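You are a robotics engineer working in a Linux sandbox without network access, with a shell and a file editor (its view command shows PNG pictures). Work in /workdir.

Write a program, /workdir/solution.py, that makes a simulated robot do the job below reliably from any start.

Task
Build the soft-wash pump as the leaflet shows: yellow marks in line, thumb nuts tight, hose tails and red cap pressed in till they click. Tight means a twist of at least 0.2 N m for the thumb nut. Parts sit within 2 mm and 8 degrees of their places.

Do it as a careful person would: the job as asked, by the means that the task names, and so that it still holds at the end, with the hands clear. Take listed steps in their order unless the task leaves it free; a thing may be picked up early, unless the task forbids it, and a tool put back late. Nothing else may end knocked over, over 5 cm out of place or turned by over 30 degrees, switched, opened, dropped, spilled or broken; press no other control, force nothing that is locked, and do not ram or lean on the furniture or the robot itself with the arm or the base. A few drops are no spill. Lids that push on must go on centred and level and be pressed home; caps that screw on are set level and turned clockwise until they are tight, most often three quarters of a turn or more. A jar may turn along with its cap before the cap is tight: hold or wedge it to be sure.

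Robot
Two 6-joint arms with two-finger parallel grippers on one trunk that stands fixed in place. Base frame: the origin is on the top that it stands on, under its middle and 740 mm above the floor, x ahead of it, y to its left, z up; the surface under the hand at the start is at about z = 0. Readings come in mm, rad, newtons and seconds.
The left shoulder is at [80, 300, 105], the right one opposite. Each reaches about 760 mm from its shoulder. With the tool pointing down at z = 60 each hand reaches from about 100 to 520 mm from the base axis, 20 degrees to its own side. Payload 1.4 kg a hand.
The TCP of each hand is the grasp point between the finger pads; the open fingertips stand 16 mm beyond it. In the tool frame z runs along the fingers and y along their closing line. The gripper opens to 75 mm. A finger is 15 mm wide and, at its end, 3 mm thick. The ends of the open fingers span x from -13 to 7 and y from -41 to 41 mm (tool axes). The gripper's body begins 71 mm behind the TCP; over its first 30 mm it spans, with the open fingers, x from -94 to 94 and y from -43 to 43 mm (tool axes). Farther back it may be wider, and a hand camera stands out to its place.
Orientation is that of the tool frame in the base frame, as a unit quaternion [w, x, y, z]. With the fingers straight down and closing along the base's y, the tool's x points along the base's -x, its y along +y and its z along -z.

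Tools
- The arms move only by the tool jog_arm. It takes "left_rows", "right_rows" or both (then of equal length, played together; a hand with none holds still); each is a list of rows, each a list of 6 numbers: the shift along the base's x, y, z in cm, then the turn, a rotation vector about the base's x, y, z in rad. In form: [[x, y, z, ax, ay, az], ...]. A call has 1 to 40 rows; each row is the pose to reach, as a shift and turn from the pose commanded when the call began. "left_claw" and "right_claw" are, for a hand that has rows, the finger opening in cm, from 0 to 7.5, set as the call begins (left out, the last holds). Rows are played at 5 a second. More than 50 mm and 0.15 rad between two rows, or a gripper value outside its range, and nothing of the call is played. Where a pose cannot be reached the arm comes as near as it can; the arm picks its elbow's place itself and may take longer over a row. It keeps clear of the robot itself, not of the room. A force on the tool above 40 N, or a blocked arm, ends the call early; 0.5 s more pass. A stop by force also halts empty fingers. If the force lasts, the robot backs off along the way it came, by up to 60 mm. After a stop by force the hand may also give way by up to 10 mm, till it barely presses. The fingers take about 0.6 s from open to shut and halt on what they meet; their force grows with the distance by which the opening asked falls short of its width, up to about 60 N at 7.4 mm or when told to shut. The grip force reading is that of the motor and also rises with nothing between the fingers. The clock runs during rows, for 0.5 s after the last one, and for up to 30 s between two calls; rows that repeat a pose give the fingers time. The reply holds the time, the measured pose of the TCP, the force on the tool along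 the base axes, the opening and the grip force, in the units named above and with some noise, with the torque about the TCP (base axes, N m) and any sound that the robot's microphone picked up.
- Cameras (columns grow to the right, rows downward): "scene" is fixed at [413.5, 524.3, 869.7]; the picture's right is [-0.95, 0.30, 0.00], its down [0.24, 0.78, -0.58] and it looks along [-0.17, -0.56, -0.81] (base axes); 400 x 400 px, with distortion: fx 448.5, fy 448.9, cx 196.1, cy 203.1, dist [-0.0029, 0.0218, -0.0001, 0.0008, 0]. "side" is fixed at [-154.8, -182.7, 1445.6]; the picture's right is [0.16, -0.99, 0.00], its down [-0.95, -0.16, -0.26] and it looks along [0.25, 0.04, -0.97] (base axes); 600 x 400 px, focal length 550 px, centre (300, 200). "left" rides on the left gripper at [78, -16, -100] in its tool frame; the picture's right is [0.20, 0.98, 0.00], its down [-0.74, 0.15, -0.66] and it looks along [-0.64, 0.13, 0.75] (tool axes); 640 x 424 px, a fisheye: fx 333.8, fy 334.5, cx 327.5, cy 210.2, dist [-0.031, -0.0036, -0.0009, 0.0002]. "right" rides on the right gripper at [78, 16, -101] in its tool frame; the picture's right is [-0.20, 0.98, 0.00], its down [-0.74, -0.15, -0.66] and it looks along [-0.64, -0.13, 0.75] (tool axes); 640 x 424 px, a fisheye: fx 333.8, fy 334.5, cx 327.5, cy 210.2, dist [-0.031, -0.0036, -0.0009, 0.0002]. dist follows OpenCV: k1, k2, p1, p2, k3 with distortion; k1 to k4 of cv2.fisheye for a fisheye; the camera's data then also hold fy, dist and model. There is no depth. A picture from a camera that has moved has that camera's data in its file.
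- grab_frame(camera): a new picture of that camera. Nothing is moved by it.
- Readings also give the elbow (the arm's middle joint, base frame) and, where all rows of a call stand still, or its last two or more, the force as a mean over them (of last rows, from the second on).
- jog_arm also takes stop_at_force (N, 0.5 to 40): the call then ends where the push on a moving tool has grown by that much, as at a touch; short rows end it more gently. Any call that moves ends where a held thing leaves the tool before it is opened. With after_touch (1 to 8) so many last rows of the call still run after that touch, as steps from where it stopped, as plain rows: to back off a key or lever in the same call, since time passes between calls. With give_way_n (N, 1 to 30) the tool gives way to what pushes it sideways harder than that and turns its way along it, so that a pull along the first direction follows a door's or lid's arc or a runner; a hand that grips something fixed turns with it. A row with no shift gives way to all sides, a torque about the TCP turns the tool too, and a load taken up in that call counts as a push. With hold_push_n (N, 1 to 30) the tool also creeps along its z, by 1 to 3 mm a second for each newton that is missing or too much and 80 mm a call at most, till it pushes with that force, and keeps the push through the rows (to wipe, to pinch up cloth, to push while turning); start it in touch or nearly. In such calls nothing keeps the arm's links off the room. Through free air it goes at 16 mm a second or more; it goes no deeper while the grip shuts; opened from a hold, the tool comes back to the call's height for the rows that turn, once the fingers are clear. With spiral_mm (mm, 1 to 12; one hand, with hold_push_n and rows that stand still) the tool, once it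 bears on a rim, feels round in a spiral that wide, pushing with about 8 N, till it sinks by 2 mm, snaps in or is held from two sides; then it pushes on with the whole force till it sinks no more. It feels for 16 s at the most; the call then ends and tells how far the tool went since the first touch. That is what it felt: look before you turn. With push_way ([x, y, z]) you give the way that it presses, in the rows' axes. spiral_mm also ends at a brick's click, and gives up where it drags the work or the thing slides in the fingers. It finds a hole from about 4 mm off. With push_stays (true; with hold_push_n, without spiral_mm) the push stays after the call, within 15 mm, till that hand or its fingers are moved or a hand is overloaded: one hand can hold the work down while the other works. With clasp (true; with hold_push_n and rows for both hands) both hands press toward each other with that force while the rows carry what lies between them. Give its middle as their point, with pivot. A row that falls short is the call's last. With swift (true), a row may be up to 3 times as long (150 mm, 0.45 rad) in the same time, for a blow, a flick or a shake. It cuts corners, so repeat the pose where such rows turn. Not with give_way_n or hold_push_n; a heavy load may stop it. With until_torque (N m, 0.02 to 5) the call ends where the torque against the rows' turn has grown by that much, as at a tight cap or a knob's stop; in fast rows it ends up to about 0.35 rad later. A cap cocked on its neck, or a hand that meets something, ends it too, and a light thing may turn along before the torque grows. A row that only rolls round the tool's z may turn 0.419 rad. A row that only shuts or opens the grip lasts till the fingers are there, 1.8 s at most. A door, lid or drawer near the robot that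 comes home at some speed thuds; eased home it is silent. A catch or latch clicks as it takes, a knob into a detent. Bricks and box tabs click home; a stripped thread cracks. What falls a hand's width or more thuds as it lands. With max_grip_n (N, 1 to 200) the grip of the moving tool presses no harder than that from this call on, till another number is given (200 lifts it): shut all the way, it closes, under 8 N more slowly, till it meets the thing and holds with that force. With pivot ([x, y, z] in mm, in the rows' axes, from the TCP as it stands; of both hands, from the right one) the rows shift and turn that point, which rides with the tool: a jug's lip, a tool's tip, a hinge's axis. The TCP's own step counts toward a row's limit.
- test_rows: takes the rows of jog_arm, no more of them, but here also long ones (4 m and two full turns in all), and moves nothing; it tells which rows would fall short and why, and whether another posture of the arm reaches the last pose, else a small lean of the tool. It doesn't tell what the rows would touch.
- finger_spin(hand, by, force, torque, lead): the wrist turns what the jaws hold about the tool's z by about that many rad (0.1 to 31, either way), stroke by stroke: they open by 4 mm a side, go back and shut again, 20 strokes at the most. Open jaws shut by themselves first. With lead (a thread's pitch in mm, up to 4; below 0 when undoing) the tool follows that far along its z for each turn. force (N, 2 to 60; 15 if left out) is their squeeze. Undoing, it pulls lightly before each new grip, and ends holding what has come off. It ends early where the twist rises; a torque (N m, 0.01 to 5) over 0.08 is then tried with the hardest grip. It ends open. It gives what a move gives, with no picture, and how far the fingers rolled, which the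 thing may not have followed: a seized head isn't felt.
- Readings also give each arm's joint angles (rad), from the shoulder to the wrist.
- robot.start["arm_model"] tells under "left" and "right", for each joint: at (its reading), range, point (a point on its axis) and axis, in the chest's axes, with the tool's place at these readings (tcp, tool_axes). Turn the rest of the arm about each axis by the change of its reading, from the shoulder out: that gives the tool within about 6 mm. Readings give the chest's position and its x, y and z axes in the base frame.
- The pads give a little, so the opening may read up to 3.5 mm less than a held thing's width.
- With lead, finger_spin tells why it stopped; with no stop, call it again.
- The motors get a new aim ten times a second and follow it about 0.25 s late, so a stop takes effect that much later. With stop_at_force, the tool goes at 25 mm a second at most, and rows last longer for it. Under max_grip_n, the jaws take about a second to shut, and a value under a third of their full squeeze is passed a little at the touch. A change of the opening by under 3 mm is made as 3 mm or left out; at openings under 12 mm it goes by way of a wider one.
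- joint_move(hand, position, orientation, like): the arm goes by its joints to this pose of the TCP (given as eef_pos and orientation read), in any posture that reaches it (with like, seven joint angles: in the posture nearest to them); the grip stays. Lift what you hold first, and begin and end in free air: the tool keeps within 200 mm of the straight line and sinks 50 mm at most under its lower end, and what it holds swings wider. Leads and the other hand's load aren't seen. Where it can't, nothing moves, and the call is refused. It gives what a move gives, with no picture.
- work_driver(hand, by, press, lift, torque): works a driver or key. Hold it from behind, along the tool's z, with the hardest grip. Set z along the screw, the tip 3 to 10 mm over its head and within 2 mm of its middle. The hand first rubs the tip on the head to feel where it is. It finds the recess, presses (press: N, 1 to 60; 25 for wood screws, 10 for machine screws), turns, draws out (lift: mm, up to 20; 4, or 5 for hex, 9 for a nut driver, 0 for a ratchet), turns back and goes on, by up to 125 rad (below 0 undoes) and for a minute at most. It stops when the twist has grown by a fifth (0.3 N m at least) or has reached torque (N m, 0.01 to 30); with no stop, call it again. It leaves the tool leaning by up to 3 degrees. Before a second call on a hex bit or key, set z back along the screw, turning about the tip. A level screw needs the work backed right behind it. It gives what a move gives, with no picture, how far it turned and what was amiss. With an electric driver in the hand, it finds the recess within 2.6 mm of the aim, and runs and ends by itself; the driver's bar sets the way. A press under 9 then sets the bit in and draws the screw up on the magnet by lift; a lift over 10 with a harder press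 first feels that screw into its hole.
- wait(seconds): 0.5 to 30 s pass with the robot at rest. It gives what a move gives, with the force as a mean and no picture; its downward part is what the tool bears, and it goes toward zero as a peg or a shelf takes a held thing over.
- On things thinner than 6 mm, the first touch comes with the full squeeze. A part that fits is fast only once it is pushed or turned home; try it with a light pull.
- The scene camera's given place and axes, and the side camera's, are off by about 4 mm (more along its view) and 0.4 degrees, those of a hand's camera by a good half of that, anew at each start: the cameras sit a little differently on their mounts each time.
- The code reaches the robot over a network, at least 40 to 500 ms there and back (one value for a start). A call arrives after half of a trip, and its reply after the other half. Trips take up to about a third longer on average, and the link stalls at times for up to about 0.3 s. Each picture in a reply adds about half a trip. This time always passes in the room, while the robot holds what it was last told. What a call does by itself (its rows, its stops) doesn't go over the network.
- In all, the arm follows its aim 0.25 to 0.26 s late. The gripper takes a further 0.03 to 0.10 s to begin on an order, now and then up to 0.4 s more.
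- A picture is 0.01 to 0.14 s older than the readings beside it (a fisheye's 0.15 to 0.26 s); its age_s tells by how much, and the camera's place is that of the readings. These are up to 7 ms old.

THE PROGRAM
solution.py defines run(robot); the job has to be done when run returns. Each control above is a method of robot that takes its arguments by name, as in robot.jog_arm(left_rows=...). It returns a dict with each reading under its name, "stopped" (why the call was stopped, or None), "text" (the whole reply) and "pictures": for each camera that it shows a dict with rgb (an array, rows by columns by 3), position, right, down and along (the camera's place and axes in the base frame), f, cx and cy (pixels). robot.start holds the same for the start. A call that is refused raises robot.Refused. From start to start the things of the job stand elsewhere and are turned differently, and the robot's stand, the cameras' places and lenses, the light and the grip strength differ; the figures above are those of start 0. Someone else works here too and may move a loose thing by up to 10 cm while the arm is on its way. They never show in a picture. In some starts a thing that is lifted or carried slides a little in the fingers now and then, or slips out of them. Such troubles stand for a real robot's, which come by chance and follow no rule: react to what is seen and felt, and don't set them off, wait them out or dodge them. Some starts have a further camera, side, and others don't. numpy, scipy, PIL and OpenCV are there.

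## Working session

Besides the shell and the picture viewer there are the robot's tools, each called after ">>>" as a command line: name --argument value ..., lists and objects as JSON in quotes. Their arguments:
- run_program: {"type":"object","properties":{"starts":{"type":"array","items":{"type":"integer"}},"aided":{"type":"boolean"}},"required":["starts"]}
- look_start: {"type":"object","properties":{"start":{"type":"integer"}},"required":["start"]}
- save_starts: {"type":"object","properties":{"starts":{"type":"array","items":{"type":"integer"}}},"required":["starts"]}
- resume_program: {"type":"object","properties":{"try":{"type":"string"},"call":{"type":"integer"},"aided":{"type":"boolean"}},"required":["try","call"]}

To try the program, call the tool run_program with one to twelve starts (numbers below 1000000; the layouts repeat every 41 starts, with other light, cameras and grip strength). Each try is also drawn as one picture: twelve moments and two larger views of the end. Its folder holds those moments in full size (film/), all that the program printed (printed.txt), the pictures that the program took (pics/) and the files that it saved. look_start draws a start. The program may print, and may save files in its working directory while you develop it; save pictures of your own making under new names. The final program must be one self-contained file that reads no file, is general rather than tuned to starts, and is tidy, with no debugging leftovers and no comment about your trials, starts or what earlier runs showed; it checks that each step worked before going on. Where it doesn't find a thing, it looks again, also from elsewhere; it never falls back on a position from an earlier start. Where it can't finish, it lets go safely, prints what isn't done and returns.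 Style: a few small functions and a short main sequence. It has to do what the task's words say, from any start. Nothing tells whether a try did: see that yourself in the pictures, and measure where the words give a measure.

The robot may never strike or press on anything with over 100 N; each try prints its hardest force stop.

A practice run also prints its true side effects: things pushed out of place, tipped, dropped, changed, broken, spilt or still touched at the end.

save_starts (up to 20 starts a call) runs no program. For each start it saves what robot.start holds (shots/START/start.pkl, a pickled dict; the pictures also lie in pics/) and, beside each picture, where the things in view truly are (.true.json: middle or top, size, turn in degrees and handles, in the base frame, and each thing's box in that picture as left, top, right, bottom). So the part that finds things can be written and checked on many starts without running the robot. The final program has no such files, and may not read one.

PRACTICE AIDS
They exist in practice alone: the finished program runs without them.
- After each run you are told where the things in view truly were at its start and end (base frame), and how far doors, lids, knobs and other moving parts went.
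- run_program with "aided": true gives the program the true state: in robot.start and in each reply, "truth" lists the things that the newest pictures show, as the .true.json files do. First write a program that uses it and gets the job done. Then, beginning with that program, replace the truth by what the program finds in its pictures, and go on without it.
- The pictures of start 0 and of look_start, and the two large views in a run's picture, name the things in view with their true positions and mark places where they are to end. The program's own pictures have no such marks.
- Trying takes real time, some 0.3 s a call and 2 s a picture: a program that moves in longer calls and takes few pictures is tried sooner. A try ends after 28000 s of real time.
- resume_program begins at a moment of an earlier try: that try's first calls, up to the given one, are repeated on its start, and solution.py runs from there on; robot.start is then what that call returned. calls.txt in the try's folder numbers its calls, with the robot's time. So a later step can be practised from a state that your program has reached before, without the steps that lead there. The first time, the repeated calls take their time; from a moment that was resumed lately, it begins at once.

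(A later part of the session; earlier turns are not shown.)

```bash
cd /workdir && cat src/d_chain.py src/e_arm.py src/f_scene.py src/g_moves.py
```

```text
# ---------------------------------------------------------------- kinematics

def spins(axis, angles):
    """Turns about the x, y or z axis (0, 1, 2), one for each angle."""
    out = np.zeros(np.shape(angles) + (3, 3))
    i, j = (axis + 1) % 3, (axis + 2) % 3
    out[..., axis, axis] = 1
    out[..., i, i] = out[..., j, j] = np.cos(angles)
    out[..., j, i] = np.sin(angles)
    out[..., i, j] = -out[..., j, i]
    return out


class Chain:
    """The six joints of an arm. All angles are zero with the arm straight up, and count about z, y, y, y, x, z."""

    AXES = (2, 1, 1, 1, 0, 2)

    def __init__(self, model, chest):
        used = [0, 1, 3, 4, 5, 6]
        at, ranges, points, axes = (np.array(model[key], float)[used] for key in ("at", "range", "point", "axis"))
        zero = np.array([0, 0, 0, 0, np.pi / 2, 0])
        moved, joints, signs = np.eye(4), [], []
        for k in range(6):
            joints.append(apply(moved, points[k]) + chest)
            signs.append(np.sign((moved[:3, :3] @ axes[k])[self.AXES[k]]))
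            moved = moved @ turned(np.eye(4), unit(axes[k]) * (zero[k] - at[k]), points[k])
        self.limits = np.sort((ranges - zero[:, None]) * np.array(signs)[:, None], axis=1)
        self.base = joints[0] * (1, 1, 0)
        wrist = np.array([joints[5][0], self.base[1], joints[4][2]])
        path = [self.base, *joints[1:4], wrist, wrist, apply(moved, model["tcp"]) + chest]
        self.links = np.diff(path, axis=0) * (1, 0, 1)

    def joints(self, angles):
        """The turn of the tool, and the places of the base, shoulder, elbow, wrist (three) and tool."""
        angles = np.asarray(angles)
        turn, places = np.eye(3), [np.broadcast_to(self.base, angles.shape[:-1] + (3,))]
        for k, axis in enumerate(self.AXES):
            turn = turn @ spins(axis, angles[..., k])
            places.append(places[-1] + turn @ self.links[k])
        return turn, np.stack(places, -2)

    def forward(self, angles):
        turn, places = self.joints(angles)
        out = np.zeros(turn.shape[:-2] + (4, 4))
        out[..., :3, :3], out[..., :3, 3], out[..., 3, 3] = turn, places[..., -1, :], 1
        return out

    def inverse(self, frames):
        """The angles for tool poses; out of reach, the elbow's lies beyond its limit."""
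        wrist = frames[..., :3, 3] - frames[..., :3, :3] @ self.links[5] - self.base
        swing = np.arctan2(wrist[..., 1], wrist[..., 0])
        local = spins(2, -swing) @ frames[..., :3, :3]
        pitch = np.arctan2(local[..., 0, 2], local[..., 2, 2]) % (2 * np.pi)
        side = -np.arcsin(np.clip(local[..., 1, 2], -1, 1))
        roll = np.arctan2(local[..., 1, 0], local[..., 1, 1])
        out = np.hypot(wrist[..., 0], wrist[..., 1]) - self.links[0, 0] - self.links[3, 2] * np.sin(pitch)
        rise = wrist[..., 2] - self.links[0, 2] - self.links[3, 2] * np.cos(pitch)
        upper, fore = np.linalg.norm(self.links[1:3], axis=1)
        bend = np.arccos(np.clip((out ** 2 + rise ** 2 - upper ** 2 - fore ** 2) / (2 * upper * fore), -1, 1))
        shoulder = np.arctan2(out, rise) - np.arctan2(fore * np.sin(bend), upper + fore * np.cos(bend))
        elbow = np.where(bend > 0, bend - np.arctan2(self.links[2, 0], self.links[2, 2]), -1.0)
        return np.stack([swing, shoulder, elbow, pitch - shoulder - elbow, side, roll], -1)

    def room(self, angles):
        """How far the joint that is nearest to a limit is from it; a straight elbow counts as a limit."""
        low = np.maximum(self.limits[:, 0], [-9, -9, 0.45, -9, -9, -9])
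        return np.minimum(angles - low, self.limits[:, 1] - angles).min(-1)



# ---------------------------------------------------------------- the arms

FINGER = np.array([(16, -3, 2), (-10, -32, 7), (-45, -88, 21), (-54, -100, 24), (-68, -100, 24)], float)
FINGER_EDGE = 7.0


def finger_balls():
    """Balls (x, y, z, radius) that fill a finger, whose sections are (z, least x, thickness)."""
    balls = []
    for z in (14.5, 11, 7, 2, -4, -12, -22, -33, -45, -57):
        least, thick = (np.interp(-z, -FINGER[:, 0], FINGER[:, k]) for k in (1, 2))
        radius = max(1.5, thick / 2)
        balls += [(x, radius, z, radius) for x in np.linspace(least + radius, FINGER_EDGE - radius, 3 if z > 5 else 5)]
    for z in np.arange(-14, -68, -6.5):
        least, thick = (np.interp(-z, -FINGER[:, 0], FINGER[:, k]) for k in (1, 2))
        balls += [(FINGER_EDGE - 2, 2, z, 2), (FINGER_EDGE - 2, thick - 2, z, 2), (least + 2, 2, z, 2)]
    return np.array(balls)


def finger_blocks():
    blocks = []
    for (front, least, thin), (back, wide, thick) in zip(FINGER[:2], FINGER[1:]):
        blocks.append(Block((wide, 0, back), (FINGER_EDGE, thick, front),
                            ((back - front, 0, least - wide), (least, 0, front)),
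                            ((0, front - back, thick - thin), (0, thin, front))))
    return blocks


FINGER_BALLS, FINGER_BLOCKS = finger_balls(), finger_blocks()
BODY_BALLS = np.array([(x, y, -76, 12) for x in np.linspace(-88, -3, 6) for y in (-34, -12, 12, 34)]
                      + [(-44, 0, z, 32) for z in (-105, -135)] + [(-86, 0, -90, 18)]
                      + [(x, 0, -112, 16) for x in (5, 30, 55)], float)


class Arm:
    """An arm's moves and readings, and the errors between these readings and the room."""

    # joint zeros, camera shift and turn, sag of joints 2 to 5, shift and turn of the arm's foot
    SPREAD = np.r_[[0.04] * 6, [2.5] * 3, [0.005] * 3, [0.008] * 4, 8, 8, 3, 0.015, 0.015, 0.003]
    USUAL = np.r_[np.zeros(12), 0.004, 0.008, 0.003, 0.01, np.zeros(6)]
    SHAKE = np.array([0.8, 1.0, -1.0, 1.0, 1.0, 1.0])

    def __init__(self, robot, name):
        self.robot, self.name = robot, name
        self.side = 1 if name == "left" else -1
        self.chain = Chain(robot.start["arm_model"][name], np.array(robot.start["chest position"]))
        self.errors = self.USUAL
        self.take(robot.start)
        self.aim = self.angles
        self.mount = inv(self.chain.forward(self.angles)) @ Shot(robot.start["pictures"][name]).read
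        self.held = self.home = self.mat_colour = None

    def take(self, reply):
        turn = Rotation.from_quat(np.roll(reply[self.name + "_orientation"], -1)).as_matrix()
        self.angles = self.chain.inverse(pose(turn, reply[self.name + "_eef_pos"]))
        self.gap = reply[self.name + "_finger_gap"]
        self.force = np.array(reply[self.name + "_wrist_force"])
        self.reply = reply

    def slack(self, angles, errors):
        """How far the joints truly are from their readings: their zeros, and their sag under the arm's weight."""
        turn, places = self.chain.joints(angles)
        hand = places[..., 4, :] + 60 * turn[..., 2]
        pitch = spins(2, angles[..., 0])
        side = pitch @ spins(1, angles[..., 1:4].sum(-1))

        def lever(joint, weight, axis=pitch[..., 1]):
            return (np.cross(weight - places[..., joint, :], -UP) * axis).sum(-1)

        elbow, wrist = places[..., 2, :], places[..., 3, :]
        levers = [(lever(1, hand) + 0.8 * lever(1, wrist) + 0.8 * lever(1, elbow)) / 400,
                  (lever(2, hand) + 0.8 * lever(2, wrist)) / 300, lever(3, hand) / 130, lever(4, hand, side[..., 0]) / 60]
        out = np.zeros(angles.shape) + errors[:6]
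        out[..., 1:5] += np.stack(levers, -1) * errors[12:16]
        return out

    def foot(self, errors):
        return turned(pose(None, errors[16:19]), errors[19:22], self.chain.base)

    def tool(self, angles=None, errors=None):
        """Where the tool truly is at these readings."""
        angles = self.angles if angles is None else angles
        errors = self.errors if errors is None else errors
        return self.foot(errors) @ self.chain.forward(angles + self.slack(angles, errors))

    def lens(self, errors=None):
        return twisted(self.mount, (self.errors if errors is None else errors)[6:12])

    def solve(self, frames):
        """The readings at which the tool truly has these poses."""
        angles = self.chain.inverse(inv(self.foot(self.errors)) @ frames)
        return angles - self.slack(angles, self.errors)

    def rows(self, path):
        start = self.chain.forward(self.aim)
        rows = [between(start, frame) * (0.1, 0.1, 0.1, 1, 1, 1) for frame in self.chain.forward(np.array(path))]
        return {self.name + "_rows": np.array(rows).tolist()}

    def may_reach(self, frame):
        """Whether the robot lets the tool come to this pose, which it does not close to its own body."""
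        inward = 6 * unit(self.chain.base - frame[:3, 3])
        text = self.robot.test_rows(**self.rows(np.linspace(self.aim, self.solve(shifted(frame, inward)), 5)[1:]))["text"]
        return "body" not in text or "no clear posture" not in text

    def play(self, path, **options):
        """Plays joint angles as rows; tells whether all of them were played."""
        for first in range(0, len(path), 40):
            part = path[first:first + 40]
            self.take(self.robot.jog_arm(**self.rows(part), **options))
            if self.reply["stopped"] or "out of reach" in self.reply["text"] or "the measured one" in self.reply["text"]:
                self.aim = self.angles
                return False
            self.aim = part[-1]
        return True

    def stretch(self, start, end, pace=1.0):
        """Joint angles from start to end, in steps that one row may take."""
        frames = self.chain.forward(np.linspace(start, end, 9))
        steps = np.abs([between(a, b) for a, b in zip(frames, frames[1:])])
        size = max(np.linalg.norm(steps[:, :3], axis=1).max() / 42, np.linalg.norm(steps[:, 3:], axis=1).max() / 0.135)
        return np.linspace(start, end, int(8 * size / pace) + 2)[1:]

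    def sweep(self, *stops, pace=1.0):
        stops = (self.aim,) + stops
        rows = []
        for start, end in zip(stops, stops[1:]):
            steps = self.stretch(start, end, pace)
            before = steps[-2] if len(steps) > 1 else start
            rows += [0.6 * start + 0.4 * steps[0], *steps[:-1], 0.35 * before + 0.65 * end, end]
        return self.play(rows + [stops[-1]])

    def tremor(self, sizes):
        """Small swings of all joints, to and fro from row to row."""
        return np.outer(np.asarray(sizes) * (-1) ** np.arange(len(sizes)), self.SHAKE)

    def settle(self, size=0.02, count=10):
        """Shakes the joints free of their friction, less and less, so that they come to rest on their aim."""
        done = self.play(self.aim + self.tremor(np.r_[np.linspace(size, 0, count + 1), 0]))
        miss = self.angles - self.aim
        self.aim = self.aim + miss * np.interp(np.abs(miss), (0.002, 0.008), (0.5, 1))
        return done

    def glide(self, frame, step=8.0, shake=0.008, **options):
        """Moves the tool straight to the pose, with a tremor that keeps the joints from sticking."""
        start = self.tool(self.aim)
        twist = between(start, frame)
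        count = int(max(np.linalg.norm(twist[:3]) / step, np.linalg.norm(twist[3:]) / 0.08)) + 2
        path = self.solve(np.array([twisted(start, twist * share) for share in np.linspace(0, 1, count + 1)[1:]]))
        return self.play([*(path + self.tremor([shake] * count)), path[-1]], **options)

    def grip(self, gap, rows=4, **options):
        self.play([self.aim] * rows, **{self.name + "_claw": float(np.clip(gap, 0, 75)) / 10}, **options)

    def shot(self):
        shot = Shot(self.robot.grab_frame(camera=self.name)["pictures"][self.name])
        shot.arm, shot.angles, shot.gap = self, self.angles, self.gap
        shot.frame = self.lens()
        shot.masked = self.own_outline(shot)
        return shot.placed()

    def own_outline(self, shot):
        """The pixels that the hand covers, in a shot whose frame is given in the tool's axes."""
        blocks = [[(x, y, z) for x in (9, -100) for y in (-46, 0, 46) for z in (-65, -110)]]
        for side, sections in itertools.product((-1, 1), zip(FINGER, FINGER[1:])):
            blocks.append([(x, side * (self.gap / 2 + y), z) for z, least, thick in sections
                           for x in (least, FINGER_EDGE) for y in (0, thick)])
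        mask = np.zeros(shot.masked.shape, np.uint8)
        for block in blocks:
            cv2.fillConvexPoly(mask, cv2.convexHull(shot.project(block).round().astype(np.int32)), 1)
        return cv2.dilate(mask, np.ones((7, 7))) > 0

    def fingers(self, gap):
        """The fingers as bodies in the tool's axes."""
        return [(block, pose(np.diag([1, side, 1]), (0, side * gap / 2, 0))) for side in (-1, 1) for block in FINGER_BLOCKS]

    def load(self):
        return None if self.held is None else self.held.shape.balls(self.held.frame)

    def balls(self, angles, gap, load=None):
        """The middles of balls that fill the hand and the arm at these readings, and their radii."""
        fingers = FINGER_BALLS + (0, gap / 2, 0, 0)
        hand = np.vstack([fingers, fingers * (1, -1, 1, 1), BODY_BALLS, (88, -18 * self.side, -108, 21)])
        hand = hand if load is None else np.vstack([load, hand])
        turn, places = self.chain.joints(angles + self.slack(angles, self.errors))
        middles = places[..., 6:, :] + hand[:, :3] @ np.swapaxes(turn, -1, -2)
        links = np.r_[np.eye(7)[3:5], np.linspace(np.eye(7)[2], np.eye(7)[3], 5)[:-1]] @ places
        motor = places[..., 4, :] + 64 * unit(np.cross(places[..., 4, :] - places[..., 3, :], spins(2, angles[..., 0])[..., 1]))
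        middles = np.concatenate([middles, motor[..., None, :], links], -2)
        return apply(self.foot(self.errors), middles), np.r_[hand[:, 3], 44, 50, 46, [44] * 4]


# ---------------------------------------------------------------- the bench

# What is fixed to the bench, measured from the point of its top that lies under the motor.
FLANGE, RACK_TOP, FAR = 102.0, 15.0, 2000.0
MAT = Block((-400, -600, -FAR), (370, 600, FAR))
RACK = Block((-72, -314, -FAR), (80, -114, RACK_TOP))
STAND = Block((-61, -61, -FAR), (61, 61, 9))
POST = Block((-42, -42, -FAR), (42, 42, FLANGE - 10))
WALLS = [Block((-FAR, -FAR, -FAR), (FAR, -610, FAR)), Block((375, -FAR, -FAR), (FAR, FAR, FAR)),
         Block((-FAR, 680, -FAR), (FAR, FAR, 320))]
# The leaflet, from the middle of its lower edge, and the room in which it stands.
LEAFLET = Block((0, -210, -FAR), (195, 210, 272), ((-0.906, 0, 0.423), (0, 0, 0)))
LEAFLET_ROOM = Block((120, -300, -FAR), (FAR, 300, 290), ((-0.906, 0, 0.423), (120, 0, 0)))
# The robot's own mast, and the foot of an arm.
MAST = Shape(stack((FAR, 52)))
ARM_POST = Shape(stack((130, 48)))
ARM_PLATE = Block((-38, -102, -FAR), (38, 102, 6))


class Thing:
    def __init__(self, kind, frame):
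        self.kind, self.frame, self.shape = kind, frame, SHAPES[kind]
        self.body = [(self.shape, np.eye(4))]
        self.sightings, self.failed_grasps = [], []

    @property
    def middle(self):
        return apply(self.frame, UP * self.shape.height / 2)


class Scene:
    """What is known of the bench: the motor, the parts that are built on it and those that lie about."""

    def __init__(self, robot):
        self.robot = robot
        self.arms = [Arm(robot, name) for name in HANDS]
        self.motor = self.leaflet = None
        self.built = [(SHAPES["motor"], np.eye(4))]
        self.loose = []
        self.landmarks = []
        self.dice = np.random.default_rng(1)

    def other(self, arm):
        return self.arms[arm is self.arms[0]]

    def ground(self):
        return standing(self.motor.frame[:3, 3] * (1, 1, 0), heading(self.motor.frame[:3, 0]))

    def pump(self):
        return [(shape, self.motor.frame @ at) for shape, at in self.built]

    def trays(self):
        """The low, flat furniture that parts can lie on."""
        return [(RACK, self.ground())] + [(ARM_PLATE, pose(None, arm.chain.base)) for arm in self.arms]

    def uprights(self):
        robot = [(MAST, np.eye(4))] + [(ARM_POST, pose(None, arm.chain.base)) for arm in self.arms]
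        leaflet = (LEAFLET_ROOM, self.ground()) if self.leaflet is None else (LEAFLET, self.ground() @ self.leaflet)
        return [(block, self.ground()) for block in (POST, *WALLS)] + robot + [leaflet]

    def furniture(self):
        return self.trays() + self.uprights() + [(STAND, self.ground())]

    def level(self, place):
        """The height of the bench, or of the tray that lies there."""
        over = [block.offsets[2] for block, frame in self.trays() if block.distance(apply(inv(frame), place * (1, 1, 0))) < 0]
        return max(over, default=0.0)

    def bodies(self, skip=None):
        return self.pump() + [(thing.shape, thing.frame) for thing in self.loose if thing is not skip]

    def gaps(self, points, radii, bodies, enough=40.0, floor=True):
        """How far each ball is from the bench, its furniture and the bodies."""
        flat, radii = points.reshape(-1, 3), np.broadcast_to(radii, points.shape[:-1]).ravel()
        least = np.minimum(flat[:, 2] if floor else FAR, radii + enough)
        low, high = flat.min(0), flat.max(0)
        for shape, frame in self.furniture() + bodies:
            near = slice(None)
            if isinstance(shape, Shape) and shape is not MAST:
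                size = np.hypot(shape.radius, shape.height) + enough
                if np.linalg.norm(frame[:3, 3] - frame[:3, 3].clip(low, high)) > size + radii.max():
                    continue
                near = ((flat - frame[:3, 3]) ** 2).sum(1) < (size + radii) ** 2
            least[near] = np.minimum(least[near], shape.distance(apply(inv(frame), flat[near])))
        return (least - radii).reshape(points.shape[:-1])

    def clearance(self, arm, angles, gap, bodies=None, load=None, parked=False):
        """For each posture, how far the arm and its load (balls in the tool's axes) keep from everything."""
        points, radii = arm.balls(angles, gap, load)
        radii = radii + np.where(radii > 13, 6, 0)
        least = self.gaps(points, radii, self.bodies() if bodies is None else bodies).min(-1)
        big = radii > 13
        points, radii = points[:, big], radii[big]
        other = self.other(arm)
        centres, sizes = other.balls(other.home if parked else other.aim, other.gap)
        near = (sizes > 7) & (np.linalg.norm(centres - centres.clip(points.min((0, 1)), points.max((0, 1))), axis=1) < 160)
        for centre, size in zip(centres[near], sizes[near]):
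            least = np.minimum(least, (np.linalg.norm(points - centre, axis=-1) - radii).min(-1) - size - 25)
        places = arm.chain.joints(angles)[1]
        for share in np.linspace(0, 0.8, 5):
            upper = places[:, 1:2] + share * (places[:, 2:3] - places[:, 1:2])
            least = np.minimum(least, (np.linalg.norm(points - upper, axis=-1) - radii)[:, :-6].min(-1) - 45)
        return least

    def in_sight(self, eye, points, bodies=()):
        return ~hidden(eye, points, self.furniture() + list(bodies))


def hidden(eye, points, bodies, skin=0.0):
    out = np.zeros(len(points), bool)
    for shape, frame in bodies:
        out |= shape.hides(apply(inv(frame), eye), apply(inv(frame), points), skin)
    return out


# ---------------------------------------------------------------- moving about

TUCKED = np.array([0.0, -0.1, 1.3, 1.4, 0.0, 0.0])


class Trouble(Exception):
    """A step that did not work."""


def way_is_free(scene, arm, stops):
    """Whether the arm keeps well clear on its way, and no nearer at the ends than it has to."""
    path = np.vstack([stops[0]] + [arm.stretch(a, b, 0.45) for a, b in zip(stops, stops[1:])])
    clear = scene.clearance(arm, path, arm.gap, load=arm.load())
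    run = np.r_[0, np.cumsum(np.linalg.norm(np.diff(arm.tool(path)[:, :3, 3], axis=0), axis=1))]
    wanted = np.minimum(clear[0] + 0.1 * run, clear[-1] + 0.1 * (run[-1] - run)) - 4
    return (clear >= np.minimum(wanted, 20)).all()


def route(scene, arm, goal):
    """Stops on a free way to the goal: straight, or drawn in toward the tucked posture."""
    start = arm.aim
    for attempt in range(60):
        drawn = [end + min(1.0, 0.25 * attempt) * scene.dice.uniform(0.5, 1) * (TUCKED - end) * (0, 1, 1, 1, 0.5, 0)
                 + scene.dice.normal(0, min(0.3, 0.02 * max(0, attempt - 4)), 6) for end in (start, goal)]
        stops = [start, *(np.clip(q, *(arm.chain.limits + (0.08, -0.08)).T) for q in drawn if attempt), goal]
        if way_is_free(scene, arm, stops):
            return stops[1:]
    return None


def travel(scene, arm, goal):
    for _ in range(3):
        stops = route(scene, arm, goal)
        if stops is not None and arm.sweep(*stops):
            return
    raise Trouble(f"the {arm.name} arm found no free way")


def park(scene, arm):
    """Tucks the arm in and swings it as far out of the way as the room allows."""
    if arm.home is None:
        postures = TUCKED + np.outer(np.linspace(0.8, 0, 5) * arm.side, np.eye(6)[0])
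        arm.home = postures[np.argmax(scene.clearance(arm, postures, 75).clip(None, 25))]
    if np.abs(arm.home - arm.aim).max() > 0.1:
        travel(scene, arm, arm.home)


def take_turn(scene, arm):
    park(scene, scene.other(arm))


def view_postures(scene, arm, target, distance, rise=(0.7, 1.4), count=5000):
    """Free postures from which the hand's camera has the target in the clear part of its picture."""
    draw = scene.dice.uniform
    ray = spins(2, draw(-np.pi, np.pi, count)) @ spins(1, np.pi / 2 + draw(*rise, count))
    aside = spins(0, draw(-0.44, -0.3, count)) @ spins(1, draw(-0.3, 0.3, count))
    frames = np.tile(np.eye(4), (count, 1, 1))
    frames[:, :3, :3] = ray @ spins(2, draw(-np.pi, np.pi, count)) @ aside
    frames[:, :3, 3] = target - ray[:, :, 2] * draw(*distance, (count, 1))
    angles = arm.solve(frames @ inv(arm.lens()))
    angles = angles[arm.chain.room(angles) > 0.1][:150]
    if len(angles):
        angles = angles[scene.clearance(arm, angles, arm.gap, load=arm.load()) > 20]
    return angles


def look(scene, arm):
    shot = arm.shot()
    shot.others = scene.other(arm).angles
    return shot


def look_from(scene, arm, angles):
    travel(scene, arm, angles)
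    arm.settle(0.015, 6)
    return look(scene, arm)
```

```bash
cd /workdir && cat src/h_calibration.py src/i_colour.py src/j_identify.py src/k_seats.py src/k_survey.py
```

```text
# ---------------------------------------------------------------- finding the motor, and the arms' errors

class Sighting:
    """A thing's pose in a camera's axes, with weights for its errors."""

    def __init__(self, shot, fit):
        self.arm, self.angles = shot.arm, shot.angles
        self.seen = inv(shot.frame) @ fit.frame
        doubt = np.linalg.inv(fit.information + np.diag([1e-4] * 3 + [1.0] * 3)) + np.diag([0.36] * 3 + [2e-5] * 3)
        self.weights = np.linalg.cholesky(np.linalg.inv(doubt)).T


def calibrate(scene):
    """Fits both arms' errors, and where the landmarks stand on the level bench, to all sightings."""
    marks, size = scene.landmarks, len(Arm.SPREAD)
    frames = np.array([mark.frame for mark in marks])
    groups = []
    for arm in scene.arms:
        mine = [(k, s) for k, mark in enumerate(marks) for s in mark.sightings if s.arm is arm]
        groups.append([np.array(column) for column in zip(*[(k, s.angles, s.seen, s.weights) for k, s in mine])])

    def placed(values):
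        moves, out = values[2 * size:].reshape(-1, 3), frames.copy()
        out[:, :2, 3] += moves[:, :2]
        out[:, :3, :3] = spins(2, moves[:, 2]) @ frames[:, :3, :3]
        return out

    def misses(values):
        where, out = placed(values), [(values - usual) / spread]
        for arm, errors, group in zip(scene.arms, values[:2 * size].reshape(2, -1), groups):
            if group:
                index, angles, seen, weights = group
                found = arm.tool(angles, errors) @ arm.lens(errors) @ seen
                turn = rotvec(found[:, :3, :3] @ where[index, :3, :3].transpose(0, 2, 1))
                miss = (weights @ np.c_[found[:, :3, 3] - where[index, :3, 3], turn][..., None])[..., 0]
                out.append((miss / (1 + (miss ** 2).sum(1, keepdims=True) / 16) ** 0.25).ravel())
        return np.concatenate(out)

    spread = np.r_[Arm.SPREAD, Arm.SPREAD, np.tile([100, 100, 0.5], len(marks))]
    usual = np.r_[Arm.USUAL, Arm.USUAL, np.zeros(3 * len(marks))]
    start = np.r_[scene.arms[0].errors, scene.arms[1].errors, np.zeros(3 * len(marks))]
    best = least_squares(misses, start, x_scale=spread, max_nfev=8, ftol=1e-4).x
    for arm, errors in zip(scene.arms, best[:2 * size].reshape(2, -1)):
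        arm.errors = errors
    for mark, frame in zip(marks, placed(best)):
        mark.frame = frame


def spot_pump(scene, shot, frame, reach):
    """The pump's pose in one picture, if it is near the frame."""
    found, _ = search_edges(shot, scene.built, frame, reach, slack=5)
    fit = fit_edges([shot], scene.built, found, [10, 10, 10, 0.1, 0.1, 0.1], (8, 8, 6, 4, 3, 2, 2))
    return fit if fit.share > 0.62 and fit.count > 250 else None


def find_motor(scene):
    """Looks along the middle of the bench, with both arms kept on their inner sides."""
    for arm in scene.arms:
        arm.grip(0, rows=1)
        arm.sweep(TUCKED)
    for shoulder, arm in itertools.product((-0.1, 0.1, -0.3), scene.arms):
        for swing in (0.1, -0.25, -0.6):
            arm.sweep(np.array([swing * arm.side, shoulder, 1.4 - shoulder, 1.4, 0.6 * arm.side, -1.8 * arm.side]))
            shot = arm.shot()
            guesses = [standing((360, y, FLANGE)) for y in range(-300, 301, 60)]
            fits = [spot_pump(scene, shot, guess, 45) for guess in guesses if shot.shows(shot.project(guess[:3, 3]))[0]]
            fit = max(filter(None, fits), key=lambda fit: fit.share, default=None)
            if fit and fit.share > 0.72:
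                scene.motor = Thing("motor", standing((*fit.frame[:2, 3], FLANGE), heading(fit.frame[:3, 0])))
                scene.motor.sightings.append(Sighting(shot, fit))
                scene.landmarks.append(scene.motor)
                return calibrate(scene)
        arm.sweep(TUCKED)
    raise Trouble("the motor was not found")


def learn_errors(scene, arm, wanted=9):
    """Looks at the motor from postures that differ as much as they can."""
    take_turn(scene, arm)
    used = []
    for _ in range(2 * wanted):
        near = 330 if len(used) < 2 else 230
        postures = view_postures(scene, arm, scene.motor.middle, (near, near + 100), (0.5, 1.3))
        if len(used) == wanted or not len(postures):
            break
        apart = np.linalg.norm((postures[:, None] - np.array(used or [arm.aim])) * (1, 1, 1, 1, 1, 0.5), axis=2).min(1)
        shot = look_from(scene, arm, postures[apart.argmax() if used else apart.argmin()])
        fit = spot_pump(scene, shot, scene.motor.frame, 45 if len(used) < 3 else 15)
        if fit:
            used.append(shot.angles)
            scene.motor.sightings.append(Sighting(shot, fit))
            calibrate(scene)
    if len(used) < 4:
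        raise Trouble(f"the {arm.name} camera did not see the motor well")


# ---------------------------------------------------------------- hues

# Logarithms of red to green and of blue to green, less those of the mat.
TINTS = [("mat", 0, 0), ("mat", -0.05, -0.05), ("grey", 0.22, 0.2), ("grey", 0.24, 0.08), ("green", -0.36, -0.28),
         ("blue", -0.12, 0.5), ("brass", 0.3, -0.26), ("brass", 0.15, -0.38), ("orange", 0.8, -0.42), ("red", 0.72, 0.1)]
HUES = {name: k for k, name in enumerate(dict.fromkeys(name for name, _, _ in TINTS))}
UNKNOWN = -1


def read_hues(scene, shot):
    """Gives each pixel its hue. Pixels on the furniture or on the robot get none, but for parts in front of them."""
    rows, columns = shot.masked.shape
    pixels = np.stack(np.meshgrid(np.arange(1.5, columns, 4), np.arange(1.5, rows, 4)), -1)
    eye, flat = shot.frame[:3, 3], pixels.reshape(-1, 2)
    ground, rays = shot.on_level(flat, 0), shot.rays(flat)

    def spread(mask):
        return cv2.resize(mask.reshape(pixels.shape[:2]).astype(np.float32), (columns, rows)) > 0.3

    blind = hidden(eye, ground, scene.uprights() + scene.pump(), -4) | (MAT.distance(apply(inv(scene.ground()), ground)) > 0)
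    for arm in scene.arms:
        centres, radii = arm.balls(shot.angles if arm is shot.arm else shot.others, 75)
        keep = slice(-4, None) if arm is shot.arm else radii > 7
        away = centres[keep] - eye
        blind |= (rays @ away.T > np.sqrt(np.maximum((away ** 2).sum(1) - (radii[keep] + 5) ** 2, 0))).any(1)
    blind = spread(blind) | shot.masked
    blind[np.hypot(*(np.moveaxis(np.mgrid[:rows, :columns][::-1], 0, -1) - shot.centre).T).T > 0.97 * shot.focal[0]] = True
    stand = spread(hidden(eye, ground, [(STAND, scene.ground())], -4))
    trays = [spread(hidden(eye, ground, [tray], -4)) for tray in scene.trays()]
    logs = np.log(shot.rgb + 4)
    mat = ~(blind | stand | np.any(trays, 0))
    if mat.sum() > 8000:
        shot.arm.mat_colour = np.median(logs[mat][::7], 0)
    logs -= shot.arm.mat_colour
    red, blue = logs[..., 0] - logs[..., 1], logs[..., 2] - logs[..., 1]
    nearest = np.argmin([(red - a) ** 2 + (blue - b) ** 2 for _, a, b in TINTS], 0)
    hues = np.array([HUES[name] for name, _, _ in TINTS])[nearest]
    shot.light, shot.tints = logs.mean(2), hues.copy()
    for tray in trays:
        grey = tray & (hues == HUES["grey"]) & ~blind
        if grey.any():
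            hues[grey & (shot.light < np.median(shot.light[grey]) + 0.25)] = UNKNOWN
    hues[blind | (stand & np.isin(hues, (HUES["grey"], HUES["blue"])))] = UNKNOWN
    shot.hues = hues


class TopView:
    """The share of each hue over a square of the bench, as the shots show it."""

    CELL = 3.0

    def __init__(self, shots, middle, reach, height=12.0, tints=False):
        steps = np.arange(-reach, reach + 1, self.CELL)
        self.places = np.stack(np.meshgrid(steps + middle[0], steps + middle[1], [height], indexing="ij"), -1)[:, :, 0]
        self.votes = np.zeros((len(HUES),) + self.places.shape[:2], np.float32)
        flat = self.places.reshape(-1, 3)
        for shot in shots:
            pixels = shot.project(flat).reshape(self.places.shape[:2] + (2,)).astype(np.float32)
            labels = (shot.tints if tints else shot.hues).astype(np.float32)
            labels[shot.masked] = UNKNOWN
            hues = cv2.remap(labels, pixels, None, cv2.INTER_NEAREST, borderValue=UNKNOWN)
            away = shot.frame[:3, 3] - self.places
            weight = np.clip((unit(away)[..., 2] - 0.42) * 4, 0, 1) * (np.linalg.norm(away, axis=2) < 640)
            self.votes += (hues == np.arange(len(HUES))[:, None, None]) * weight
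        self.seen = self.votes.sum(0)

    def share(self, hue, outer, inner=-1.0):
        """The share of the hue on a ring about each cell."""
        steps = np.arange(-int(outer / self.CELL), int(outer / self.CELL) + 1) * self.CELL
        radius = np.hypot(*np.meshgrid(steps, steps))
        band = ((radius <= outer) & (radius > inner)).astype(np.float32)
        part, whole = (cv2.filter2D(cells, -1, band / band.sum()) for cells in (self.votes[HUES[hue]], self.seen))
        return part / np.maximum(whole, 0.5)

    def near(self, place, radius):
        return np.linalg.norm(self.places[..., :2] - place[:2], axis=2) < radius

    def peak(self, scores):
        best = np.unravel_index(scores.argmax(), scores.shape)
        return self.places[best], scores[best]


def find_leaflet(scene, shots):
    """Fits the leaflet's lower edge to where the mat ends, then its outline to the pictures."""
    view = TopView(shots, apply(scene.ground(), (200, 0, 0)), 360, height=0.0, tints=True)
    mat = cv2.blur(np.minimum(view.votes[HUES["mat"]] / np.maximum(0.4 * view.seen, 0.3), 1), (3, 3))
    along, back = np.linspace(-200, 200, 21), np.linspace(6, 40, 5)
    inner = np.array([(7, y, 0) for y in along] + [(x, y, 0) for x in back for y in (-203, 203)])
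    outer = np.array([(-7, y, 0) for y in along] + [(x, y, 0) for x in back for y in (-217, 217)])

    def score(frames):
        cells = [(np.einsum("nij,kj->nki", frames[:, :2, :3], points) + frames[:, None, :2, 3] - view.places[0, 0, :2])
                 / view.CELL for points in (outer, inner)]
        return np.subtract(*(cv2.remap(mat, c[..., ::-1].astype(np.float32), None, cv2.INTER_LINEAR).mean(1) for c in cells))

    shifts = np.array([standing((x, y, 0)) for x in range(100, 230, 3) for y in range(-99, 100, 3)])
    frames = [shifts @ standing((0, 0, 0), yaw) for yaw in np.arange(-0.12, 0.121, 0.01)]
    scores = np.array([score(scene.ground() @ some) for some in frames])
    best = np.unravel_index(scores.argmax(), scores.shape)
    scene.leaflet = frames[best[0]][best[1]] if scores[best] > 0.4 else None
    return scores[best]


# ---------------------------------------------------------------- telling the parts and their poses

RESTING = [6, 6, 2.5, 0.02, 0.02, 0.3]
ALONE = np.eye(4)


def silhouette(shot, shape, frame):
    """The corner and the mask of the patch of a picture that the body covers."""
    circle = np.array([polar(1, a) for a in np.linspace(0, 2 * np.pi, 16, endpoint=False)])
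    rims = np.array([[(x, y, z) + r * circle for z in (low, high)] for x, y, low, high, r in shape.solids])
    pixels = shot.project(apply(frame, rims.reshape(-1, 3))).reshape(len(rims), -1, 2)
    corner = np.floor(pixels.min((0, 1))).astype(int) - 3
    mask = np.zeros(np.ceil(pixels.max((0, 1)) - corner + 4).astype(int)[::-1], np.uint8)
    for points in pixels:
        cv2.fillConvexPoly(mask, cv2.convexHull(((points - corner) * 8).round().astype(np.int32)), 1, shift=3)
    return corner, mask


def patch(image, corner, size, outside=0):
    return cv2.warpAffine(image, np.c_[np.eye(2), -corner], tuple(int(n) for n in size), flags=cv2.INTER_NEAREST,
                          borderValue=outside)


def evidence(shot, hue):
    """For each pixel: 1 for the hue, -1 for another, 0 where nothing is known."""
    return np.where(shot.hues == HUES[hue], 1, np.where(shot.hues == UNKNOWN, 0, -1)).astype(np.float32)


def slide_over(shots, proofs, shape, frame, reach):
    """The frame shifted over the bench to where the body covers most of its hue, and that area."""
    steps = np.arange(-reach, reach + 0.1, 1.5)
    shifts = np.stack(np.meshgrid(steps, steps, [0.0]), -1)[:, :, 0]
    middle, total = apply(frame, UP * shape.height / 2), 0
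    for shot, proof in zip(shots, proofs):
        corner, mask = silhouette(shot, shape, frame)
        moves = (shot.project(middle + shifts.reshape(-1, 3)) - shot.project(middle)).reshape(shifts.shape[:2] + (2,))
        pad = int(np.abs(moves).max()) + 2
        areas = cv2.matchTemplate(patch(proof, corner - pad, np.array(mask.shape[::-1]) + 2 * pad), mask.astype(np.float32),
                                  cv2.TM_CCORR)
        pixel = np.linalg.norm(middle - shot.frame[:3, 3]) / shot.focal[0]
        total = total + cv2.remap(cv2.dilate(areas, np.ones((3, 3))) + areas, (moves + pad).astype(np.float32), None,
                                  cv2.INTER_LINEAR) * pixel ** 2 / 2
    return shifted(frame, shifts[np.unravel_index(total.argmax(), total.shape)]), total.max() / len(shots)


def fill(shot, kind, frame):
    """The share of the body's known pixels that have its hue."""
    corner, mask = silhouette(shot, SHAPES[kind], frame)
    inside = patch(evidence(shot, KINDS[kind].hue), corner, mask.shape[::-1])[mask > 0]
    return (inside > 0).sum() / max((inside != 0).sum(), 0.3 * len(inside))


def fit_resting(shots, kind, frame, others=()):
    """Fits the body in each shot alone, as their poses differ a little; gives the fits and their mean frame."""
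    bodies = [(SHAPES[kind], ALONE)]
    fits = []
    for shot in shots:
        start = search_edges(shot, bodies, frame, 5, others, 1)[0]
        fits.append(fit_edges([shot], bodies, start, RESTING, (4, 3, 2, 2), others, frame))
    weights = np.array([(fit.share ** 2 * fit.count + 1e-6) / np.linalg.norm(frame[:3, 3] - shot.frame[:3, 3]) ** 2
                        for shot, fit in zip(shots, fits)])
    step = np.average([between(frame, fit.frame) for fit in fits], 0, weights)
    return fits, twisted(frame, step * (1, 1, 0, 0, 0, 1))


def best_shots(shots, place, count=3):
    good = [shot for shot in shots if shot.shows(shot.project(place + np.r_[np.eye(3), -np.eye(3)] * 6)).all()
            and shot.hues[tuple(shot.project(place)[0, ::-1].round().astype(int))] != UNKNOWN]
    return sorted(good, key=lambda shot: np.linalg.norm(shot.frame[:3, 3] - place))[:count]


def rest_poses(scene, kind, place):
    shape, level = SHAPES[kind], scene.level(place)
    for tilt in KINDS[kind].rests:
        for yaw in np.arange(0, 2 * np.pi, np.pi / 8 if 0 < tilt < FLIPPED else 7):
            yield shape.resting(tilt, yaw, np.r_[place[:2], level])
    if level == RACK_TOP and len(shape.solids) > 1:
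        yield shape.resting(0, 0, np.r_[place[:2], level - min(shape.solids[0, 3], 12)])


def identify_small(scene, shots, hue, place, others):
    """The small part of this hue at the place, in the pose that explains the shots best."""
    shots = best_shots(shots, place)
    if not shots:
        return None
    proofs, found = [evidence(shot, hue) for shot in shots], []
    for kind in (kind for kind in KINDS if KINDS[kind].hue == hue and kind not in PLATES):
        slid = [slide_over(shots, proofs, SHAPES[kind], frame, 15) for frame in rest_poses(scene, kind, place)]
        tried = []
        for frame, area in sorted(slid, key=lambda pair: -pair[1]):
            if sum(abs(frame[2, 2] - other[2, 2]) < 0.05 for other in tried) < 3:
                tried.append(frame)
                fits, frame = fit_resting(shots, kind, frame, others)
                thing = Thing(kind, frame)
                thing.fits = list(zip(shots, fits))
                thing.share = np.mean([fit.share for fit in fits])
                thing.fill = np.mean([fill(shot, kind, fit.frame) for shot, fit in thing.fits])
                thing.area = area
                thing.miss = np.mean([np.linalg.norm(apply(fit.frame, UP * thing.shape.height / 2) - thing.middle) for fit in fits])
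                found.append(thing)
    return found


# ---------------------------------------------------------------- the leaflet's steps

# A part's place in the motor's axes, how far above it the part meets the hole or pin that guides it,
# and from how far above it the part may slide home by itself.
Seat = namedtuple("Seat", "kind frame lead slide", defaults=(1.0,))
STEPS = [
    Seat("bearing", standing((0, 0, 0)), 12.5, 5),
    Seat("housing", standing((0, 0, 0)), STUD_TOP, 5),
    Seat("diaphragm", standing((0, 0, 20)), STUD_TOP - 20),
    *[Seat("piston", standing(polar(25, (k + 0.5) * THIRD, 17.2)), 6.8) for k in (0, 2, 1)],
    Seat("plate", standing((0, 0, 24)), STUD_TOP - 24),
    *[Seat("inlet", standing(polar(25, (k + 0.5) * THIRD, 38)), 6) for k in (0, 2, 1)],
    Seat("outlet", standing((0, 0, 48)), 6),
    Seat("cover", standing((0, 0, 44)), STUD_TOP - 44),
    *[Seat("nut", standing(polar(STUD_CIRCLE, k * THIRD, 68)), STUD_TOP - 68, 0) for k in range(3)],
    Seat("cap", standing((0, 0, 80)), 8),
    *[Seat("tail", standing(polar(37, side * THIRD / 2, 64.5)), 10) for side in (-1, 1)],
]


def turns_of(kind):
    """The turns about its own axis that leave a part the same."""
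    return AROUND[:1] if kind == "cover" else AROUND[::SIDES // 3] if kind in PLATES else AROUND


def release_frames(scene, seat):
    return scene.motor.frame @ shifted(seat.frame, UP * seat.slide) @ turns_of(seat.kind)


def rise_over(seat):
    """How far above where it is let go a part is clear of the pump."""
    return max(seat.lead, STUD_TOP - seat.frame[2, 3]) - seat.slide + 9


# ---------------------------------------------------------------- finding the parts

def survey(scene, arm, spots, times=2, most=7):
    """Pictures from high up that together show each of the spots so many times."""
    take_turn(scene, arm)
    arm.grip(0, rows=1)
    draw, count = scene.dice.uniform, 400
    flip = scene.dice.choice((-1, 1), count)
    postures = np.c_[draw(-1, 1.7, count) * arm.side, draw(-0.3, 0.5, count), draw(1.1, 1.8, count),
                     draw(1.2, 1.42, count), flip * draw(0.3, 0.9, count), -flip * draw(1.2, 1.9, count)]
    postures = postures[scene.clearance(arm, postures, 0) > 30]
    lens, covers = arm.shot(), []
    for lens.frame in arm.tool(postures) @ arm.lens():
        away = lens.frame[:3, 3] - spots
        near = (np.linalg.norm(away, axis=1) < 540) & (unit(away)[:, 2] > 0.6)
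        covers.append(near & lens.shows(lens.project(spots)) & scene.in_sight(lens.frame[:3, 3], spots, scene.pump()))
    covers, needed, chosen = np.array(covers), np.full(len(spots), float(times)), []
    while len(chosen) < most:
        gain = covers @ needed.clip(0) ** 2 * [all(np.abs(q - postures[k]).max() > 0.25 for k in chosen) for q in postures]
        if gain.max() < 1:
            break
        chosen.append(gain.argmax())
        needed -= covers[chosen[-1]]
    return [look_from(scene, arm, q) for q in sorted(postures[chosen], key=lambda q: (q[5] > 0, q[0] * q[5]))]


def spots_of(scene, arm):
    """Points on the mat that this arm is the nearer one to, and reaches."""
    spots = np.array([(x, y, 12.0) for x in range(0, 680, 45) for y in range(-760, 761, 45)])
    keep = (spots[:, 1] * arm.side > -30) & (np.linalg.norm(spots - arm.chain.base, axis=1) < 640)
    keep &= MAT.distance(apply(inv(scene.ground()), spots)) < -60
    return spots[keep & (scene.gaps(spots + 6 * UP, 0.0, []) > 0)]
```

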